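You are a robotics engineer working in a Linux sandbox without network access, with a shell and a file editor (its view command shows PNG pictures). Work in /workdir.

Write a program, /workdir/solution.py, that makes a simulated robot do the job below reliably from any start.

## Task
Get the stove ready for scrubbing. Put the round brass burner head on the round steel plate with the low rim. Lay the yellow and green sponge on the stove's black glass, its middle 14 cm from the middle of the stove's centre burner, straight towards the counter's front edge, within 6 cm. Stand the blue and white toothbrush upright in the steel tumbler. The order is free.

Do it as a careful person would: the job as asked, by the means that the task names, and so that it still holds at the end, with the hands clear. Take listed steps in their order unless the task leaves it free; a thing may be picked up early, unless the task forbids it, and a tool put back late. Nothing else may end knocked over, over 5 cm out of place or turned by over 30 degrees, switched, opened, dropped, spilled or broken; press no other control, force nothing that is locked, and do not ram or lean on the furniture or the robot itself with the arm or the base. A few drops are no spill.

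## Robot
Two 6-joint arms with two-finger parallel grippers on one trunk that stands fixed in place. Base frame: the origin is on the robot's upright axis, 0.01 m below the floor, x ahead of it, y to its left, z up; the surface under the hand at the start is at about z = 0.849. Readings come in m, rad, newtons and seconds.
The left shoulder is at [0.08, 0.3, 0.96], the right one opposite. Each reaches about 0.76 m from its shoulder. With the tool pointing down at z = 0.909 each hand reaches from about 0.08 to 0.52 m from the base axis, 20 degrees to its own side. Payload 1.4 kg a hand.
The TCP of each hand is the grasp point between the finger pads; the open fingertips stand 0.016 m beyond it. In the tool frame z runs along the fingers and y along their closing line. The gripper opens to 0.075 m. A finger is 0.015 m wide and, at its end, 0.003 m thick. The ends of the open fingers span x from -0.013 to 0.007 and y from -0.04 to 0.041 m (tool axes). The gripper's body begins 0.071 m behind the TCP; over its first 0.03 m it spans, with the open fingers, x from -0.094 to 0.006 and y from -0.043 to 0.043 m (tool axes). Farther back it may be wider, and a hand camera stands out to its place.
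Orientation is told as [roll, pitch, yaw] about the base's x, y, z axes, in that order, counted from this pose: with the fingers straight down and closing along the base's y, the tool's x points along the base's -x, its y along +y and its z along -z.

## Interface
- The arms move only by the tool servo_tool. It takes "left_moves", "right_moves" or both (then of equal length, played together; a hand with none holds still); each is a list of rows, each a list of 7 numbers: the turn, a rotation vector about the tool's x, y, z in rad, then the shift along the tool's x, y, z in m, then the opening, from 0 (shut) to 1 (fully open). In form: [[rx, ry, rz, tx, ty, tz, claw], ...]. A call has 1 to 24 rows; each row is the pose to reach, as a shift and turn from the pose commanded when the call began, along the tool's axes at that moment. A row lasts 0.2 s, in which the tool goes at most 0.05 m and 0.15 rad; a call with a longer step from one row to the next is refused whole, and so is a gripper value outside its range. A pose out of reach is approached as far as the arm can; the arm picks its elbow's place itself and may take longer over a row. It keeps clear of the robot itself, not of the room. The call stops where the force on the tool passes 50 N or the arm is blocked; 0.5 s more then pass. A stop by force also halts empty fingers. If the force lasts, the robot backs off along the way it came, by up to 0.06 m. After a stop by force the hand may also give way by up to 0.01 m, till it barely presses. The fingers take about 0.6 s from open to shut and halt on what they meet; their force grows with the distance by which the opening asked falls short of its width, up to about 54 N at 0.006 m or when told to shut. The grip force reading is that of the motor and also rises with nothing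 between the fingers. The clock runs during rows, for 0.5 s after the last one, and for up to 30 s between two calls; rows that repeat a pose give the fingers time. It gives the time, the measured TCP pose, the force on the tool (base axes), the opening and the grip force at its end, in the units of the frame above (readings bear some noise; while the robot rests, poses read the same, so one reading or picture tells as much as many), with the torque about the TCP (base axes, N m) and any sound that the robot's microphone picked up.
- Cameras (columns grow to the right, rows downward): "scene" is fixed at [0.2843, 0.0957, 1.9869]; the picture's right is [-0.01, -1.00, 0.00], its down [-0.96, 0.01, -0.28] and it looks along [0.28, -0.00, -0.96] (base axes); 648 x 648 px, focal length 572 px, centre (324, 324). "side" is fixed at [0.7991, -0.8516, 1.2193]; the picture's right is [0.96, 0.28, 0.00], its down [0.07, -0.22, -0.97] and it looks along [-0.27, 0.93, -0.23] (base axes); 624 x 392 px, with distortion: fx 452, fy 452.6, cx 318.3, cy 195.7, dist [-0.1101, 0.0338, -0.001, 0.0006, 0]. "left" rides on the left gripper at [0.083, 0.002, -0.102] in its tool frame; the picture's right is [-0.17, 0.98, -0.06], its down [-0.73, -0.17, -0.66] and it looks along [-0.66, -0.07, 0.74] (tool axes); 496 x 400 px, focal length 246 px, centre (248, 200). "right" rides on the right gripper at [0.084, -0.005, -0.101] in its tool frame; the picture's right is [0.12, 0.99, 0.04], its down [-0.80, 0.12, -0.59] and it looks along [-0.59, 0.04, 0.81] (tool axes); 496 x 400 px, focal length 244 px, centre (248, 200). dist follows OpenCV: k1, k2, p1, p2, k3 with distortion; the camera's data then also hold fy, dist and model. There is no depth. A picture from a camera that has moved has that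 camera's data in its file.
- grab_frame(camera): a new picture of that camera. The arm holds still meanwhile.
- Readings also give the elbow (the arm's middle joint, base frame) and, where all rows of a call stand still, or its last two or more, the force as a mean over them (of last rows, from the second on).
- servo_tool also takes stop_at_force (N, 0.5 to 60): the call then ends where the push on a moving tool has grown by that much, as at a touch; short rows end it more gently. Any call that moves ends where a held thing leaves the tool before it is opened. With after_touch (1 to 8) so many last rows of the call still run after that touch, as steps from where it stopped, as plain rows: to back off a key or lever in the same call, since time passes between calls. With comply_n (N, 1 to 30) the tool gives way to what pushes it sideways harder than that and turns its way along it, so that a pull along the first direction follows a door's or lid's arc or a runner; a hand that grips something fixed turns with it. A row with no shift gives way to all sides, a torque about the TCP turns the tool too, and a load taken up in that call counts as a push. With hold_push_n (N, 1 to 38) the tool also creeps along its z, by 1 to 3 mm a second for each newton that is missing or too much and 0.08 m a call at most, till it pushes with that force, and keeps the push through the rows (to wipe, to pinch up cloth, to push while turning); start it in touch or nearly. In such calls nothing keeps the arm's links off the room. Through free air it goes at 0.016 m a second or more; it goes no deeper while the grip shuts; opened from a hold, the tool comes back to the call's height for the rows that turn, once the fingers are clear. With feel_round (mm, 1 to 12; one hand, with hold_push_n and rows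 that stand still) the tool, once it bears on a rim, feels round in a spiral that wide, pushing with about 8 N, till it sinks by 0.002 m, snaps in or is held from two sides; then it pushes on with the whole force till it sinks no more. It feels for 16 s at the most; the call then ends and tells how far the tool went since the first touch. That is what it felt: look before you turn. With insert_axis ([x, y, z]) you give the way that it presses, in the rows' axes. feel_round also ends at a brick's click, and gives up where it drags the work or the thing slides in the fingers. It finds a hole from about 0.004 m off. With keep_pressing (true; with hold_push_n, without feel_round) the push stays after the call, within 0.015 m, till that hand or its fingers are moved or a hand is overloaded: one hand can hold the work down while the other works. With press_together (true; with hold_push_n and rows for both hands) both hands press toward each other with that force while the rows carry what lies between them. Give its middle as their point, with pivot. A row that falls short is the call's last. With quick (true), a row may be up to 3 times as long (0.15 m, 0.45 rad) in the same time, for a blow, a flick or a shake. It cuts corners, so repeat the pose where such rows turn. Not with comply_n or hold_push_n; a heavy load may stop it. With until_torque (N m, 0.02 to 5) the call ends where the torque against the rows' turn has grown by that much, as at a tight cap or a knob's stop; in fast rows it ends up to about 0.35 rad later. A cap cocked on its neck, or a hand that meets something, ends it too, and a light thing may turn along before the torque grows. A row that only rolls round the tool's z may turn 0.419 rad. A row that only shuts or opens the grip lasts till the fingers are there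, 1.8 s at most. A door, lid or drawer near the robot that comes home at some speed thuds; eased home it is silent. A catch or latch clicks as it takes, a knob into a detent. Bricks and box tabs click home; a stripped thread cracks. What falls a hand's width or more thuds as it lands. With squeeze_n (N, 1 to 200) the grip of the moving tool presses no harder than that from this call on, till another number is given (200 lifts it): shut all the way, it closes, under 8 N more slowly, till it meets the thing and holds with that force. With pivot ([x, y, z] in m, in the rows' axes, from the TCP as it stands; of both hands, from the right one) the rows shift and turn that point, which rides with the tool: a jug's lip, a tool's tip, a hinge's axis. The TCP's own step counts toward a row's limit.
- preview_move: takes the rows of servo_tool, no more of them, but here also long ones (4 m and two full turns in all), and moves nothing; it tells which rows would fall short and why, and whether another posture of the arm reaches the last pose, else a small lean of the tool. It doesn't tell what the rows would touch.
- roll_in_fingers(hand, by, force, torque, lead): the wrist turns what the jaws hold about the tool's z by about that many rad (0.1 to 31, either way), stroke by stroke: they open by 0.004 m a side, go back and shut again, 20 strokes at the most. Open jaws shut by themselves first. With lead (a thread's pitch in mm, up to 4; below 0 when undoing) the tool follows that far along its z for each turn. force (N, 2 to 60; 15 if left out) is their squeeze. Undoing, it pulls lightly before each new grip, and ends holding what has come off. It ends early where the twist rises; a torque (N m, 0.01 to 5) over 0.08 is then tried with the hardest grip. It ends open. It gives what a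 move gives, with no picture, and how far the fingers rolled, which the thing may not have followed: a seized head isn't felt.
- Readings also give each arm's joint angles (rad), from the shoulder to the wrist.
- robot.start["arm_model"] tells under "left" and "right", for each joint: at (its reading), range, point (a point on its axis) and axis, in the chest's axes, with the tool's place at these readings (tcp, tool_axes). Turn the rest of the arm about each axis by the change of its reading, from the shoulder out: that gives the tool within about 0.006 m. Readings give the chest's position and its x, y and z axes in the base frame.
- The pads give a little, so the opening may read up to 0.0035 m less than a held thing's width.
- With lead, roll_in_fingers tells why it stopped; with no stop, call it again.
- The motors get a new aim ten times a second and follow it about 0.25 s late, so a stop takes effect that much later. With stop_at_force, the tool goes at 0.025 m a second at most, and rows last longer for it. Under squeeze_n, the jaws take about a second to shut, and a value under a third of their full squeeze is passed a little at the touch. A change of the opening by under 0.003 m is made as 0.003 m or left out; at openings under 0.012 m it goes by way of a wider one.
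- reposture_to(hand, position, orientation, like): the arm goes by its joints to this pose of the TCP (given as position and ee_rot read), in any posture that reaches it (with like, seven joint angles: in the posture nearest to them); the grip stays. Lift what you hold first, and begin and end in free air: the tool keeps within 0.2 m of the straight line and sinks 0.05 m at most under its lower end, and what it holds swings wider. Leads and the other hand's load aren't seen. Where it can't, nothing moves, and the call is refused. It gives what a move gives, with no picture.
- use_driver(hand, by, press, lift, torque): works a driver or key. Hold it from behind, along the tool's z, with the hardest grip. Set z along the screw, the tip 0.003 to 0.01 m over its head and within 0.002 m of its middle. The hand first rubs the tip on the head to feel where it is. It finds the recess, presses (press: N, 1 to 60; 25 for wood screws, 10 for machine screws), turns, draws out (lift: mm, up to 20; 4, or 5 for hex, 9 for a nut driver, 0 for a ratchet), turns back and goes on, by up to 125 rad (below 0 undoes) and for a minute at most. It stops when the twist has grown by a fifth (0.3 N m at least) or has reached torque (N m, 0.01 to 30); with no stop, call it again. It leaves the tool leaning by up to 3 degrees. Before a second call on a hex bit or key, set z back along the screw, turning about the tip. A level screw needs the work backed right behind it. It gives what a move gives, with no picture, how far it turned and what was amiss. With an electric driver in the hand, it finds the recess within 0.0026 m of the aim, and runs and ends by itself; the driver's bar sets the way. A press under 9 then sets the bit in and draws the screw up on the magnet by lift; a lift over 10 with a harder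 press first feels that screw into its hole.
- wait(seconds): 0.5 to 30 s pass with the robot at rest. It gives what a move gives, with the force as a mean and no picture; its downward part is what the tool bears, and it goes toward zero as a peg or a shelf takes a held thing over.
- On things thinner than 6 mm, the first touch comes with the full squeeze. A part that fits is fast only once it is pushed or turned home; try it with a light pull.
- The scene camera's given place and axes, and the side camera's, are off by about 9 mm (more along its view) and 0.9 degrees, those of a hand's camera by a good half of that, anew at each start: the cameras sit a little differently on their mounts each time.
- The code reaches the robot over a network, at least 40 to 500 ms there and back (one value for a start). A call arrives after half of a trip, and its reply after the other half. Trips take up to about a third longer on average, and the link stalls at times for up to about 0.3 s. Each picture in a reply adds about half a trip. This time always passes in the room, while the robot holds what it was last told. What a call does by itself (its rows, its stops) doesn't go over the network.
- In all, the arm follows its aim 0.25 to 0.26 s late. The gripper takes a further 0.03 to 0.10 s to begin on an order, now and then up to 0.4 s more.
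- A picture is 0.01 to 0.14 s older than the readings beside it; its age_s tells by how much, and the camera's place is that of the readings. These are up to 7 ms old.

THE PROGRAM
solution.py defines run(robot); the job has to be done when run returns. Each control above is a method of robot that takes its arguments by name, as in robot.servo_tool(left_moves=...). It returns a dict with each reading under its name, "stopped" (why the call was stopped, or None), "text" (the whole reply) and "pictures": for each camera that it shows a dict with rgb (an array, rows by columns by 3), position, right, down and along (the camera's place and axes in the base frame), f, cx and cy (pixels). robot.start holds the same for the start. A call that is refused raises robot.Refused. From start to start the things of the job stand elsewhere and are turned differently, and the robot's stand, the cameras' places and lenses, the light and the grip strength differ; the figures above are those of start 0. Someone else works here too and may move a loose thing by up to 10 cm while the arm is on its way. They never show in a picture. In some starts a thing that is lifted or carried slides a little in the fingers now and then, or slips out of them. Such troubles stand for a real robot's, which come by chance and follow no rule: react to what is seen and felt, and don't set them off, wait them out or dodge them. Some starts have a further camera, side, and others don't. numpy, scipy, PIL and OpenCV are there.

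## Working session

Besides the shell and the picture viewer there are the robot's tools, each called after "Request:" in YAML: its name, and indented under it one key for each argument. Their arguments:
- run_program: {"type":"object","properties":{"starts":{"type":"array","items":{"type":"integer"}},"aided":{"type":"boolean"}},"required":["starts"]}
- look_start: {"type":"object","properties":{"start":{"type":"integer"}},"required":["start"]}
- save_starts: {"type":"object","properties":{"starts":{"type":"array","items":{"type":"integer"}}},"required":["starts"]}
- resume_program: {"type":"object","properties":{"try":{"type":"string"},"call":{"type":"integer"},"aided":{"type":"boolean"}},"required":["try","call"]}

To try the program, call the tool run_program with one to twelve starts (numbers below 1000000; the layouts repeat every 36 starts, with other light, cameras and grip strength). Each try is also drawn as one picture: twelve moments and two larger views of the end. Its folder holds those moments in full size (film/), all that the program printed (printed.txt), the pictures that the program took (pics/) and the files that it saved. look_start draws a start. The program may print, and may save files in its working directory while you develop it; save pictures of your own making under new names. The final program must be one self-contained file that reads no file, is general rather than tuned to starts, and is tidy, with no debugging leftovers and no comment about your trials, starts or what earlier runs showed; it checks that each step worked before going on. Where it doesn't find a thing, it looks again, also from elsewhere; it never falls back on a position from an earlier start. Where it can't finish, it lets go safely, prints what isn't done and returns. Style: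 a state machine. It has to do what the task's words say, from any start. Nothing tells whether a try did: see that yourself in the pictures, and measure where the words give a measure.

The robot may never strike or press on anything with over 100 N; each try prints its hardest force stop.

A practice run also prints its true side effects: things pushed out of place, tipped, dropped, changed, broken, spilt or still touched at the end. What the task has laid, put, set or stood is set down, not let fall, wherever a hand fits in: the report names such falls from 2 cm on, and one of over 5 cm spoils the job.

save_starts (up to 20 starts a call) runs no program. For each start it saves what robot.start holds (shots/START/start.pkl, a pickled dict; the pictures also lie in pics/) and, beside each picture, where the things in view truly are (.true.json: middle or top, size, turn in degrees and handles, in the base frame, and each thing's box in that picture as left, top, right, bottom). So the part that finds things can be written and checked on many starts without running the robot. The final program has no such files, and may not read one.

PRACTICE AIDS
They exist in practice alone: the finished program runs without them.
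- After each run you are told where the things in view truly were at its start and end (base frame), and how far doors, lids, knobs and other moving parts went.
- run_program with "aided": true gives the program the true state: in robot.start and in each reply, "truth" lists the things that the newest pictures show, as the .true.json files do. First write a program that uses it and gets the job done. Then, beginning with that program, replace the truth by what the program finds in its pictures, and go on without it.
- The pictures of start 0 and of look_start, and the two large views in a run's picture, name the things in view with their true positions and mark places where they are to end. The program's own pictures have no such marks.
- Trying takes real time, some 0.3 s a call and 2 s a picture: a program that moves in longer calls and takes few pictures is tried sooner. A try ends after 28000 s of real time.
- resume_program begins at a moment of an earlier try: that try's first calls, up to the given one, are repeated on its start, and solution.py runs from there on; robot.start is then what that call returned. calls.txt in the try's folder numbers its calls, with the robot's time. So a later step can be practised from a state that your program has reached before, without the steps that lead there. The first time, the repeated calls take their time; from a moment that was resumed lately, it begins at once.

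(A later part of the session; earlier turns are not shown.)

```bash
cd /workdir/dev; ls; wc src/*; cat src/00_head.py src/10_geometry.py src/20_pictures.py
```

```text
a.png
a.py
aims.py
b.py
build.sh
cal
cal.py
cal2.py
cal3.py
cal4.py
cal5.py
calc.pkl
calls.py
common.py
d_brush.png
d_head.png
d_sponge.png
debug.py
discs.py
drops.py
ed.py
exp_grip.py
fitshow.py
grips.py
heads.py
kinfit.py
kinfit2.py
lib.py
m1.png
m2.png
m2.sh
mock.py
mont.py
names.py
o0.txt
o1.txt
old
pl.py
probe_kin.py
recal.py
show.py
slides.py
slips.py
src
state.py
t.py
tips.pkl
tips.py
touch.py
tr.sh
up.py
viewlog.py
   39   234  1643 src/00_head.py
  160   726  5695 src/10_geometry.py
  312  2019 17179 src/20_pictures.py
  205  1303 11709 src/30_arm.py
  356  2152 17970 src/40_things.py
  243  1734 15435 src/50_kitchen.py
  460  2202 22330 src/60_job.py
 1775 10370 91961 total
"""Gets the stove ready for scrubbing: burner head onto the plate, sponge onto the glass, toothbrush into the tumbler.

The scene camera gives the rough layout and checks the results. Each arm calibrates itself before its first use, from
its fingertips and the speckle of the counter, and then aims with its hand camera. Grips and paths are chosen with a
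model of the arm and the kitchen. The class Job, at the end, is the state machine.
"""

import contextlib
import itertools
from collections import Counter
from typing import NamedTuple

import cv2
import numpy as np
from scipy.optimize import least_squares
from scipy.sparse.csgraph import dijkstra
from scipy.spatial.transform import Rotation

# Nominal sizes in m. Heights of things count from the surface that they stand on.
COUNTER_HEIGHT = 0.84
GLASS, TRAY_RIM, TRAY_RADIUS = 0.1, 0.103, 0.09
BURNER_SPAN, BURNER_SETBACK = 0.485, 0.1145
STOVE_FRONT, STOVE_BACK, STOVE_SIDE, KNOB_FRONT = -0.24, 0.17, 0.36, -0.277
HEAD_PROFILE = [(0.026, 0.0), (0.0345, 0.008), (0.0345, 0.013), (0.021, 0.024)]
SPONGE_LENGTH, SPONGE_WIDTH, SPONGE_HEIGHT = 0.09, 0.06, 0.032
BRUSH_LENGTH, BRUSH_AXIS, BLUE_MIDDLE = 0.19, 0.005, -0.037
BLUE_PROFILE = [(-0.071, 0.0078), (-0.045, 0.008), (-0.025, 0.0073), (-0.003, 0.0057)]
SPONGE_DISTANCE = 0.14
HUES = {"brass": (22, 66), "green": (72, 165), "yellow": (40, 72), "blue": (200, 255)}

FULL_OPENING, EMPTY_OPENING = 0.075, 0.0025
STOPOVER_COST = 2.5
FINGERTIPS = np.array([[0.006, -0.039, 0.016], [0.006, 0.039, 0.016]])
UP = np.array([0.0, 0.0, 1.0])
TOOL_DOWN = np.diag([-1.0, 1.0, -1.0, 1.0])


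class Setback(Exception):
    """A step did not work."""


# Geometry. A pose is a 4 x 4 matrix; most functions also take arrays of their arguments.

def unit(vector):
    return vector / np.linalg.norm(vector)


def wrap(angle):
    return (angle + np.pi) % (2 * np.pi) - np.pi


def level(heading):
    return np.array([np.cos(heading), np.sin(heading), 0.0])


def heading_of(vector):
    return np.arctan2(vector[..., 1], vector[..., 0])


def apart(a, b):
    """The distance between two points as seen from above."""
    return np.linalg.norm((a - b)[..., :2], axis=-1)


def turn(axis, angle):
    angle = np.asarray(angle, float)
    pose = np.tile(np.eye(4), angle.shape + (1, 1))
    i, j = (axis + 1) % 3, (axis + 2) % 3
    pose[..., i, i] = pose[..., j, j] = np.cos(angle)
    pose[..., j, i], pose[..., i, j] = np.sin(angle), -np.sin(angle)
    return pose


def shift(vector):
    vector = np.asarray(vector, float)
    pose = np.tile(np.eye(4), vector.shape[:-1] + (1, 1))
    pose[..., :3, 3] = vector
    return pose


def motion(rotation_vector, vector):
    pose = shift(vector)
    pose[:3, :3] = cv2.Rodrigues(np.array(rotation_vector, float))[0]
    return pose


def origin(pose):
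    return pose[..., :3, 3]


def rotation_of(pose):
    return Rotation.from_matrix(pose[..., :3, :3]).as_rotvec()


def inverse(pose):
    return np.linalg.inv(pose)


def carry(pose, points):
    return points @ np.swapaxes(pose[..., :3, :3], -1, -2) + origin(pose)[..., None, :]


def local(pose, points):
    """Points in the axes of one pose."""
    return (points - origin(pose)) @ pose[:3, :3]


def standing(position, heading=0.0):
    return shift(position) @ turn(2, heading)


def pointing(heading, tilt):
    """The tool with its fingers tilted from straight down towards the heading, closing level."""
    return turn(2, heading) @ turn(1, -np.asarray(tilt)) @ TOOL_DOWN


def grid(*values):
    """All combinations of the values, as one flat array for each argument."""
    return [axis.ravel() for axis in np.meshgrid(*values, indexing="ij")]


def circle(radius, height=0.0, count=48):
    return np.array([level(angle) * radius + UP * height for angle in np.arange(count) * 2 * np.pi / count])


def box_distance(points, low, high):
    outside = np.maximum(np.subtract(low, points), points - high)
    return np.linalg.norm(np.maximum(outside, 0), axis=-1) + np.minimum(outside.max(-1), 0)


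def post_distance(points, foot, radius, height):
    side, top = apart(points, foot) - radius, points[..., 2] - foot[2] - height
    return np.hypot(np.maximum(side, 0), np.maximum(top, 0)) + np.minimum(np.maximum(side, top), 0)


def rod_distance(points, a, b):
    a, along = a[..., None, :], (b - a)[..., None, :]
    share = np.clip(((points - a) * along).sum(-1) / (along * along).sum(-1), 0, 1)
    return np.linalg.norm(points - a - along * share[..., None], axis=-1)


def robust_fit(misfits, spreads):
    """The parameters, expected within their spreads of zero, that make the misfits (in standard errors) small."""
    spreads = np.asarray(spreads, float)

    def residuals(scaled, knee):
        raw = misfits(scaled * spreads)
        return np.concatenate([raw / (1 + (raw / knee) ** 2) ** 0.35, scaled])

    scaled = np.zeros(len(spreads))
    for knee in (30.0, 1.5):
        scaled = least_squares(residuals, scaled, args=(knee,), max_nfev=40).x
    return scaled * spreads


class Kinematics:
    """One arm. A posture holds heading, shoulder, elbow, wrist pitch, wrist yaw and roll."""

    SHOULDER, UPPER, FORE, CRANK, WRIST = 0.02, 0.264, 0.2522, 0.2402, 0.074
    TCP = np.array([0.044, 0.0, 0.1663])
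    LOW = np.array([-2.58, -1.53, 0.24, -1.535, -1.535, -2.059])
    HIGH = np.array([2.58, 2.05, 3.05, 1.535, 1.535, 2.059])

    def __init__(self, base):
        self.base = base

    def chain(self, posture):
        """The places of shoulder, elbow and wrist, and the poses of the wrist's hub and of the tool."""
        heading, shoulder_angle, elbow_angle, wrist_angle, yaw, roll = np.moveaxis(posture, -1, 0)
        plane = turn(2, heading)

        def link(length, angle):
            return length * (plane[..., :3, 0] * np.sin(angle)[..., None] + UP * np.cos(angle)[..., None])

        pitch = shoulder_angle + elbow_angle + wrist_angle
        shoulder = self.base + self.SHOULDER * plane[..., :3, 0]
        elbow = shoulder + link(self.UPPER, shoulder_angle)
        wrist = elbow + link(self.FORE, shoulder_angle + elbow_angle - self.CRANK)
        hub = shift(wrist + link(self.WRIST, pitch)) @ plane @ turn(1, pitch)
        return shoulder, elbow, wrist, hub, hub @ turn(0, yaw) @ turn(2, roll) @ shift(self.TCP)

    def pose(self, posture):
        return self.chain(posture)[-1]

    def posture(self, pose):
        """The posture for a pose of the tool. Out of reach, its elbow is at the lower limit."""
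        hub = origin(pose @ shift(-self.TCP)) - self.base
        heading = heading_of(hub)
        axes = turn(2, -heading) @ pose
        pitch = wrap(np.arctan2(axes[..., 0, 2], axes[..., 2, 2]) - 2.2) + 2.2
        yaw = -np.arcsin(np.clip(axes[..., 1, 2], -1, 1))
        roll = np.arctan2(axes[..., 1, 0], axes[..., 1, 1])
        out = np.hypot(hub[..., 0], hub[..., 1]) - self.SHOULDER - self.WRIST * np.sin(pitch)
        high = hub[..., 2] - self.WRIST * np.cos(pitch)
        cosine = (out ** 2 + high ** 2 - self.UPPER ** 2 - self.FORE ** 2) / (2 * self.UPPER * self.FORE)
        bend = np.arccos(np.clip(cosine, -1, 1))
        shoulder = np.arctan2(out, high) - np.arctan2(self.FORE * np.sin(bend), self.UPPER + self.FORE * np.cos(bend))
        elbow = bend + self.CRANK
        return np.stack([heading, shoulder, elbow, pitch - shoulder - elbow, yaw, roll], -1)


# Pictures

def camera_pose(shot):
    axes = np.array([shot["right"], shot["down"], shot["along"]]).T
    return motion(Rotation.from_matrix(axes).as_rotvec(), shot["position"])


class Picture:
    """A colour-balanced picture, the pose of its camera, and which of its pixels the robot's hand hides."""

    def __init__(self, shot, pose):
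        rgb = np.asarray(shot["rgb"], np.float32)
        usable = rgb[(rgb.max(2) < 245) & (rgb.min(2) > 35) & (rgb.min(2) > 0.62 * rgb.max(2))]
        cast = np.median(usable / usable.mean(1, keepdims=True), 0) if len(usable) else np.ones(3)
        white = np.clip((rgb.min(2, keepdims=True) - 200) / 40, 0, 1)
        self.rgb = np.minimum(rgb / cast * (1 - white) + rgb.mean(2, keepdims=True) * white, 255).astype(np.float32)
        self.grey = self.rgb.mean(2)
        self.hidden = np.zeros(self.grey.shape, np.uint8)
        self.pose, self.focal = pose, shot["f"]
        self.centre = np.array([shot["cx"], shot["cy"]]) - 0.5

    def project(self, points, pose=None):
        seen = local(self.pose if pose is None else pose, np.asarray(points))
        return np.clip(seen[..., :2] / np.maximum(seen[..., 2:], 1e-3) * self.focal + self.centre, -1e4, 1e4)

    def rays(self, pixels):
        """The directions of pixels in the camera's axes."""
        flat = (np.asarray(pixels, float) - self.centre) / self.focal
        return np.concatenate([flat, np.ones(flat.shape[:-1] + (1,))], -1)

    def on_plane(self, pixels, height, pose=None):
        pose = self.pose if pose is None else pose
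        rays = self.rays(pixels) @ pose[:3, :3].T
        return origin(pose) + rays * (height - pose[2, 3]) / np.minimum(rays[..., 2:], -1e-3)

    def hide(self, points, pose=None):
        """Marks the pixels that a convex body with these corners covers."""
        cv2.fillConvexPoly(self.hidden, cv2.convexHull(self.project(points, pose).astype(np.int32)), 1)

    def shows(self, pixels, border=0):
        """Whether these pixels lie in the picture and are not hidden."""
        last = np.array(self.grey.shape[::-1]) - 1
        hidden = cv2.dilate(self.hidden, np.ones((2 * border + 1, 2 * border + 1)))
        column, row = np.moveaxis(np.clip(np.round(pixels), 0, last).astype(int), -1, 0)
        return ((pixels >= border) & (pixels <= last - border)).all(-1) & (hidden[row, column] == 0)

    def sample(self, points):
        """The colours at a two-dimensional array of points, and where they are in view."""
        pixels = self.project(points).astype(np.float32)
        return cv2.remap(self.rgb, pixels, None, cv2.INTER_LINEAR, borderMode=cv2.BORDER_REPLICATE), self.shows(pixels)


class TopView:
    """A picture redrawn on a level plane; columns run along the base's x, rows along its y."""

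    def __init__(self, picture, height, middle=None, reach=0.85, cell=0.002):
        middle = picture.on_plane(picture.centre, height) if middle is None else middle
        steps = np.arange(-round(reach / cell), round(reach / cell) + 1) * cell
        x, y = np.meshgrid(middle[0] + steps, middle[1] + steps)
        self.cell, self.points = cell, np.stack([x, y, np.full_like(x, height)], -1)
        self.rgb, self.valid = picture.sample(self.points)
        self.grey = self.rgb.mean(2)

    def place(self, column, row):
        return self.points[0, 0] + np.array([column, row, 0.0]) * self.cell


def colour_mask(rgb, colour, saturation=0.22, brightness=45):
    hsv = cv2.cvtColor(cv2.GaussianBlur(rgb, (0, 0), 0.8), cv2.COLOR_RGB2HSV)
    low, high = HUES[colour]
    return (hsv[..., 0] > low) & (hsv[..., 0] < high) & (hsv[..., 1] > saturation) & (hsv[..., 2] > brightness)


def vivid_mask(rgb, colour, share):
    """Where a matt thing has this colour, sheen included, and at least this share of the strongest tint near by."""
    hsv = cv2.cvtColor(cv2.GaussianBlur(rgb, (0, 0), 0.8), cv2.COLOR_RGB2HSV)
    tint = hsv[..., 1] * hsv[..., 2] * colour_mask(rgb, colour, 0.06, 20)
    strongest = cv2.dilate(cv2.erode(tint, np.ones((5, 5))), np.ones((151, 151)))
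    return (tint > np.maximum(share * strongest, 14)) & (strongest > 22)


def patches(mask, least):
    """The connected parts of a mask that hold at least so many pixels, largest first."""
    mask = cv2.morphologyEx(mask.astype(np.uint8), cv2.MORPH_OPEN, np.ones((3, 3)))
    mask = cv2.morphologyEx(mask, cv2.MORPH_CLOSE, np.ones((3, 3)))
    count, labels, stats, _ = cv2.connectedComponentsWithStats(mask)
    return [labels == k for k in sorted(range(1, count), key=lambda k: -stats[k, 4]) if stats[k, 4] >= least]


def outline(patch):
    return max(cv2.findContours(patch.astype(np.uint8), cv2.RETR_EXTERNAL, cv2.CHAIN_APPROX_NONE)[0], key=len)[:, 0]


def filled(mask):
    """The mask without holes."""
    contours = cv2.findContours(mask.astype(np.uint8), cv2.RETR_EXTERNAL, cv2.CHAIN_APPROX_SIMPLE)[0]
    return cv2.drawContours(np.zeros(mask.shape, np.uint8), contours, -1, 1, cv2.FILLED)


def core(mask, corners):
    """The parts of a mask into which a convex shape with these corners fits; smaller neighbours drop off."""
    corners = corners - corners.mean(0)
    half = np.ceil(np.abs(corners).max(0)).astype(int)
    hull = cv2.convexHull(np.round(np.vstack([corners, -corners]) + half).astype(np.int32))
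    shape = cv2.fillConvexPoly(np.zeros(2 * half[::-1] + 1, np.uint8), hull, 1)
    return cv2.morphologyEx(filled(mask), cv2.MORPH_OPEN, shape) > 0


def slopes(grey, blur=1.0):
    """The direction in which the picture brightens, of a length near 1 on every clear edge."""
    dy, dx = np.gradient(np.log(cv2.GaussianBlur(grey, (0, 0), blur) + 15))
    size = np.hypot(dx, dy) + 0.03 / blur
    return dx / size, dy / size


def bright_discs(view, radius, allowed=True):
    """(score, middle) of discs of about this radius, best first; a whole, sharp outline scores near 1.

    A disc is brighter than its ground, except where that glares.
    """
    dx, dy = (slope * view.valid for slope in slopes(view.grey))
    radii = radius / view.cell * np.linspace(0.93, 1.07, 9)
    glare = np.float32(cv2.dilate(cv2.erode(view.grey, np.ones((5, 5))), np.ones((9, 9))) > 150)
    responses = []
    for size in radii:
        y, x = np.mgrid[-int(size) - 3:int(size) + 4, -int(size) - 3:int(size) + 4]
        distance = np.hypot(x, y) + 1e-9
        ring = np.exp(-0.5 * ((distance - size) / 0.6) ** 2)
        ring /= ring.sum() * distance
        plain, glaring = (-cv2.filter2D(dx * part, -1, ring * x) - cv2.filter2D(dy * part, -1, ring * y)
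                          for part in (1 - glare, glare))
        responses.append(plain + np.abs(glaring))
    response = np.max(responses, 0) * allowed
    spokes = circle(1.0, count=90)[:, :2]
    found = []
    for row, column in zip(*np.nonzero((response >= cv2.dilate(response, np.ones((15, 15)))) & (response > 0.15))):
        size = radii[np.argmax([each[row, column] for each in responses])]
        rings = ([column, row] + spokes * (size + np.array([-0.7, 0.0, 0.7, 3.0]))[:, None, None]).astype(np.float32)
        slope = np.stack([cv2.remap(each, rings[:3], None, cv2.INTER_LINEAR) for each in (dx, dy)], -1)
        strength = np.linalg.norm(slope, axis=-1) + 1e-6
        inward = -(slope * spokes).sum(-1) / strength
        inward = np.maximum(inward, -inward * (cv2.remap(view.grey, rings[3:], None, cv2.INTER_LINEAR) > 130))
        in_view = cv2.remap(np.float32(view.valid), rings[:3], None, cv2.INTER_NEAREST).mean()
        found.append(((strength * inward ** 12).max(0).mean() / max(in_view, 0.55), view.place(column, row)))
    return sorted(found, key=lambda disc: -disc[0])


def find_stove(picture, counter):
    """The pose of the centre burner's foot, its x towards the stove's back, from the three drip trays."""
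    trays = bright_discs(TopView(picture, counter + TRAY_RIM), TRAY_RADIUS)[:15]
    best, found = 0.6, None
    for (score_a, a), (score_b, b) in itertools.combinations(trays, 2):
        misfit = abs(apart(a, b) / BURNER_SPAN - 1)
        if misfit < 0.07:
            back = unit(np.cross(a - b, UP))
            back *= np.sign(back @ (a + b))
            centre = (a + b) / 2 + back * BURNER_SETBACK
            score_c, seen = next((tray for tray in trays if apart(tray[1], centre) < 0.02), (0.0, centre))
            score = score_a + score_b + score_c - 2 * misfit
            if score > best:
                best, found = score, standing((seen if score_c > 0.5 else centre) - UP * TRAY_RIM, heading_of(back))
    return found


def find_counter_edge(picture, stove):
    """A pose on the counter's front edge, its x inward: the first long line before the stove with light beyond it."""
    view = TopView(picture, stove[2, 3])
    dx, dy = slopes(view.grey, 1.5)
    strong = view.valid & (np.hypot(dx, dy) > 0.6)
    offsets, dx, dy = (view.points - origin(stove))[strong], dx[strong], dy[strong]
    headings = heading_of(stove[:3, 0]) + np.radians(np.arange(-25, 25, 0.5))
    distances = np.arange(0.4, 0.8, view.cell)
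    votes = []
    for inward in map(level, headings):
        square = -(dx * inward[0] + dy * inward[1]) > 0.97 * np.hypot(dx, dy)
        votes.append(np.convolve(np.histogram(-offsets[square] @ inward, distances)[0], np.ones(3), "same"))
    votes = np.array(votes)
    if votes.max() < 100:
        return None
    lines = np.argwhere((votes >= cv2.dilate(votes, np.ones((17, 17)))) & (votes > 0.45 * votes.max()))
    row, column = min(lines, key=lambda line: line[1])
    return standing(origin(stove) - level(headings[row]) * distances[column], headings[row])


def rate_patches(view, mask, size, shiny_disc=False):
    """Yields, for each patch of the mask, its misfit to this length and width and its pose along its length."""
    for patch in patches(mask & view.valid, 0.3 * np.prod(size) / view.cell ** 2):
        middle, sides, angle = cv2.minAreaRect(outline(patch))
        misfit = np.abs(np.log((np.sort(sides)[::-1] * view.cell + 0.01) / (np.array(size) + 0.013))).sum()
        if shiny_disc and misfit < 1:
            hull = cv2.convexHull(outline(patch))
            roundness = cv2.contourArea(hull) / (np.pi * cv2.minEnclosingCircle(hull)[1] ** 2)
            contrast = view.grey[apart(view.points, view.place(*middle)) < 0.4 * min(sides) * view.cell + 0.002].std()
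            misfit += max(0.0, 0.88 - roundness) + max(0.0, 1 - contrast / 20)
        yield misfit, standing(view.place(*middle), np.radians(angle + 90 * (sides[1] > sides[0])))


def bristle_evidence(picture, brush):
    """Above 0 if the brush's white neck goes on along the pose's x, below 0 if it goes on at the other end."""
    scores = []
    for sense in (1, -1):
        x, y = np.meshgrid(BLUE_MIDDLE + sense * np.linspace(0.068, 0.115, 16), np.linspace(-0.018, 0.018, 13))
        rgb, valid = picture.sample(carry(brush, np.stack([x, y, np.full_like(x, BRUSH_AXIS)], -1)))
        whiteness = np.log(cv2.blur(rgb.min(2), (3, 1)) + 15)
        middle, sides = whiteness[4:9].max(0), np.maximum(whiteness[:2].mean(0), whiteness[-2:].mean(0))
        seen = valid[4:9].all(0)
        score = np.clip(middle - sides - 0.3, -0.3, 0.4) + np.clip(middle - np.log(150), -0.6, 0.3)
        scores.append(np.median(score[seen]) if seen.sum() > 3 else 0.0)
    return scores[0] - scores[1]


def fit_outline(picture, mask, model, placed, spreads, trust):
    """Fits a convex model, put in place by placed(parameters), to the patch of the mask that suits it best.

    Trust holds the weights of the outline's lower side, which reflections blur, and of its upper one, which sheen does.
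    Returns the pose and the misfit in pixels, or None and infinity.
    """
    spokes = circle(1.0, count=32)[:, :2]
    guess = carry(placed(np.zeros(len(spreads))), model)
    hull = cv2.convexHull(picture.project(guess).astype(np.float32))[:, 0]
    candidates = [(0.0, patch) for patch in patches(mask & (picture.hidden == 0), 0.15 * cv2.contourArea(hull))[:3]]
    if candidates and np.ptp(hull, axis=0).max() < 300:
        largest = candidates[0][1]
        near_core = cv2.dilate(np.uint8(core(largest, 0.65 * hull)), np.ones((9, 9))) > 0
        candidates += [(1.0, patch) for patch in patches(largest & near_core, 1)[:1]]
    upward = spokes @ unit(np.diff(picture.project([guess.mean(0), guess.mean(0) + UP * 0.01]), axis=0)[0])
    weights = np.select([upward < -0.2, upward > 0.3], trust, 1.0)
    found = [(np.inf, None, np.inf)]
    for doubt, patch in candidates:
        edge = outline(patch).astype(float)
        extents = edge @ spokes.T
        usable = ~((extents > extents.max(0) - 1.0) & ~picture.shows(edge, 3)[:, None]).any(0) & (weights > 0)
        if usable.sum() < 0.35 * np.count_nonzero(weights):
            continue

        def misfits(parameters):
            drawn = picture.project(carry(placed(parameters), model)) @ spokes[usable].T
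            return (drawn.max(0) - extents.max(0)[usable]) * weights[usable]

        parameters = robust_fit(misfits, spreads)
        misfit = np.abs(misfits(parameters)).mean()
        found.append((misfit + doubt + 0.5 * np.linalg.norm(parameters / spreads), placed(parameters), misfit))
    return min(found, key=lambda each: each[0])[1:]


def find_fingertips(picture, expected):
    """The pixels of both dark fingertips before a light background, or None."""
    tips = []
    along = unit(np.array([[0, 1], [-1, 0]]) @ (expected[1] - expected[0]))
    for left, top in np.round(expected).astype(int) - [42, 28]:
        window = cv2.GaussianBlur(picture.grey, (0, 0), 0.7)[max(top, 0):top + 72, max(left, 0):left + 84]
        light, dark = np.median(window[:12]), np.percentile(window, 3)
        fingers = [patch for patch in patches(window < (light + dark) / 2, 60) if patch[-1].any()]
        if light < 1.6 * dark + 10 or not fingers or fingers[0][0].any():
            return None
        pixels = np.argwhere(fingers[0])[:, ::-1] + [max(left, 0), max(top, 0)]
        tips.append(pixels[pixels @ along > (pixels @ along).max() - 2.0].mean(0) + along * 1.5)
    return np.array(tips)


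def speckle_matches(pictures, height, bare):
    """(i, j, pixels in i, pixels in j) of the same specks of the counter in pairs of pictures."""
    sift, features, matches = cv2.SIFT_create(contrastThreshold=0.012), [], []
    for picture in pictures:
        pixels = np.stack(np.meshgrid(*map(np.arange, picture.grey.shape[::-1])), -1)
        points = picture.on_plane(pixels, height)
        mask = bare(points) & (apart(points, origin(picture.pose)) < 0.4) & picture.shows(pixels, 5)
        spots, descriptors = sift.detectAndCompute(picture.grey.astype(np.uint8), mask.astype(np.uint8))
        features.append((np.array([spot.pt for spot in spots]) - 0.25, descriptors))
    for i, j in itertools.combinations(range(len(pictures)), 2):
        if min(len(features[i][0]), len(features[j][0])) < 15:
            continue
        pairs = cv2.BFMatcher().knnMatch(features[i][1], features[j][1], k=2)
        pairs = [first for first, second in pairs if first.distance < 0.78 * second.distance]
        if len(pairs) < 15:
            continue
        a, b = features[i][0][[pair.queryIdx for pair in pairs]], features[j][0][[pair.trainIdx for pair in pairs]]
        good = np.flatnonzero(cv2.findHomography(a, b, cv2.RANSAC, 1.2)[1])
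        if len(good) >= 12:
            good = good[np.linspace(0, len(good) - 1, min(len(good), 30)).astype(int)]
            matches.append((i, j, a[good], b[good]))
    return matches


def speckle_ties(scene, pictures, height, bare):
    """(point of the counter, its pixel in the scene picture) for spots that the hand's pictures show too."""
    def texture(view):
        grey = np.log(view.grey + 15)
        return np.clip(cv2.GaussianBlur(grey, (0, 0), 0.9) - cv2.GaussianBlur(grey, (0, 0), 4), -0.15, 0.15)

    ties, half, search = [], 20, 38
    for picture in pictures:
        middle = picture.on_plane(picture.centre * [1, 0.6], height)
        near, far = (TopView(each, height, middle, 0.3) for each in (picture, scene))
        usable, near_texture, far_texture = near.valid & bare(near.points), texture(near), texture(far)
        reach = half + search
        for row, column in itertools.product(range(reach, len(usable) - reach, half), repeat=2):
            if usable[row - half:row + half + 1, column - half:column + half + 1].mean() > 0.97:
                scores = cv2.matchTemplate(far_texture[row - reach:row + reach + 1, column - reach:column + reach + 1],
                                           near_texture[row - half:row + half + 1, column - half:column + half + 1],
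                                           cv2.TM_CCOEFF_NORMED)
                _, score, _, (x, y) = cv2.minMaxLoc(scores)
                if score > 0.35:
                    ties.append((near.place(column, row), far.place(column + x - search, row + y - search)))
    if not ties:
        return []
    offsets = np.array([seen - point for point, seen in ties])
    agree = apart(offsets[:, None], offsets[None]) < 0.01
    chosen = np.flatnonzero(agree[agree.sum(1).argmax()])
    return [(ties[k][0], scene.project(ties[k][1])) for k in chosen] if len(chosen) >= 4 else []
```

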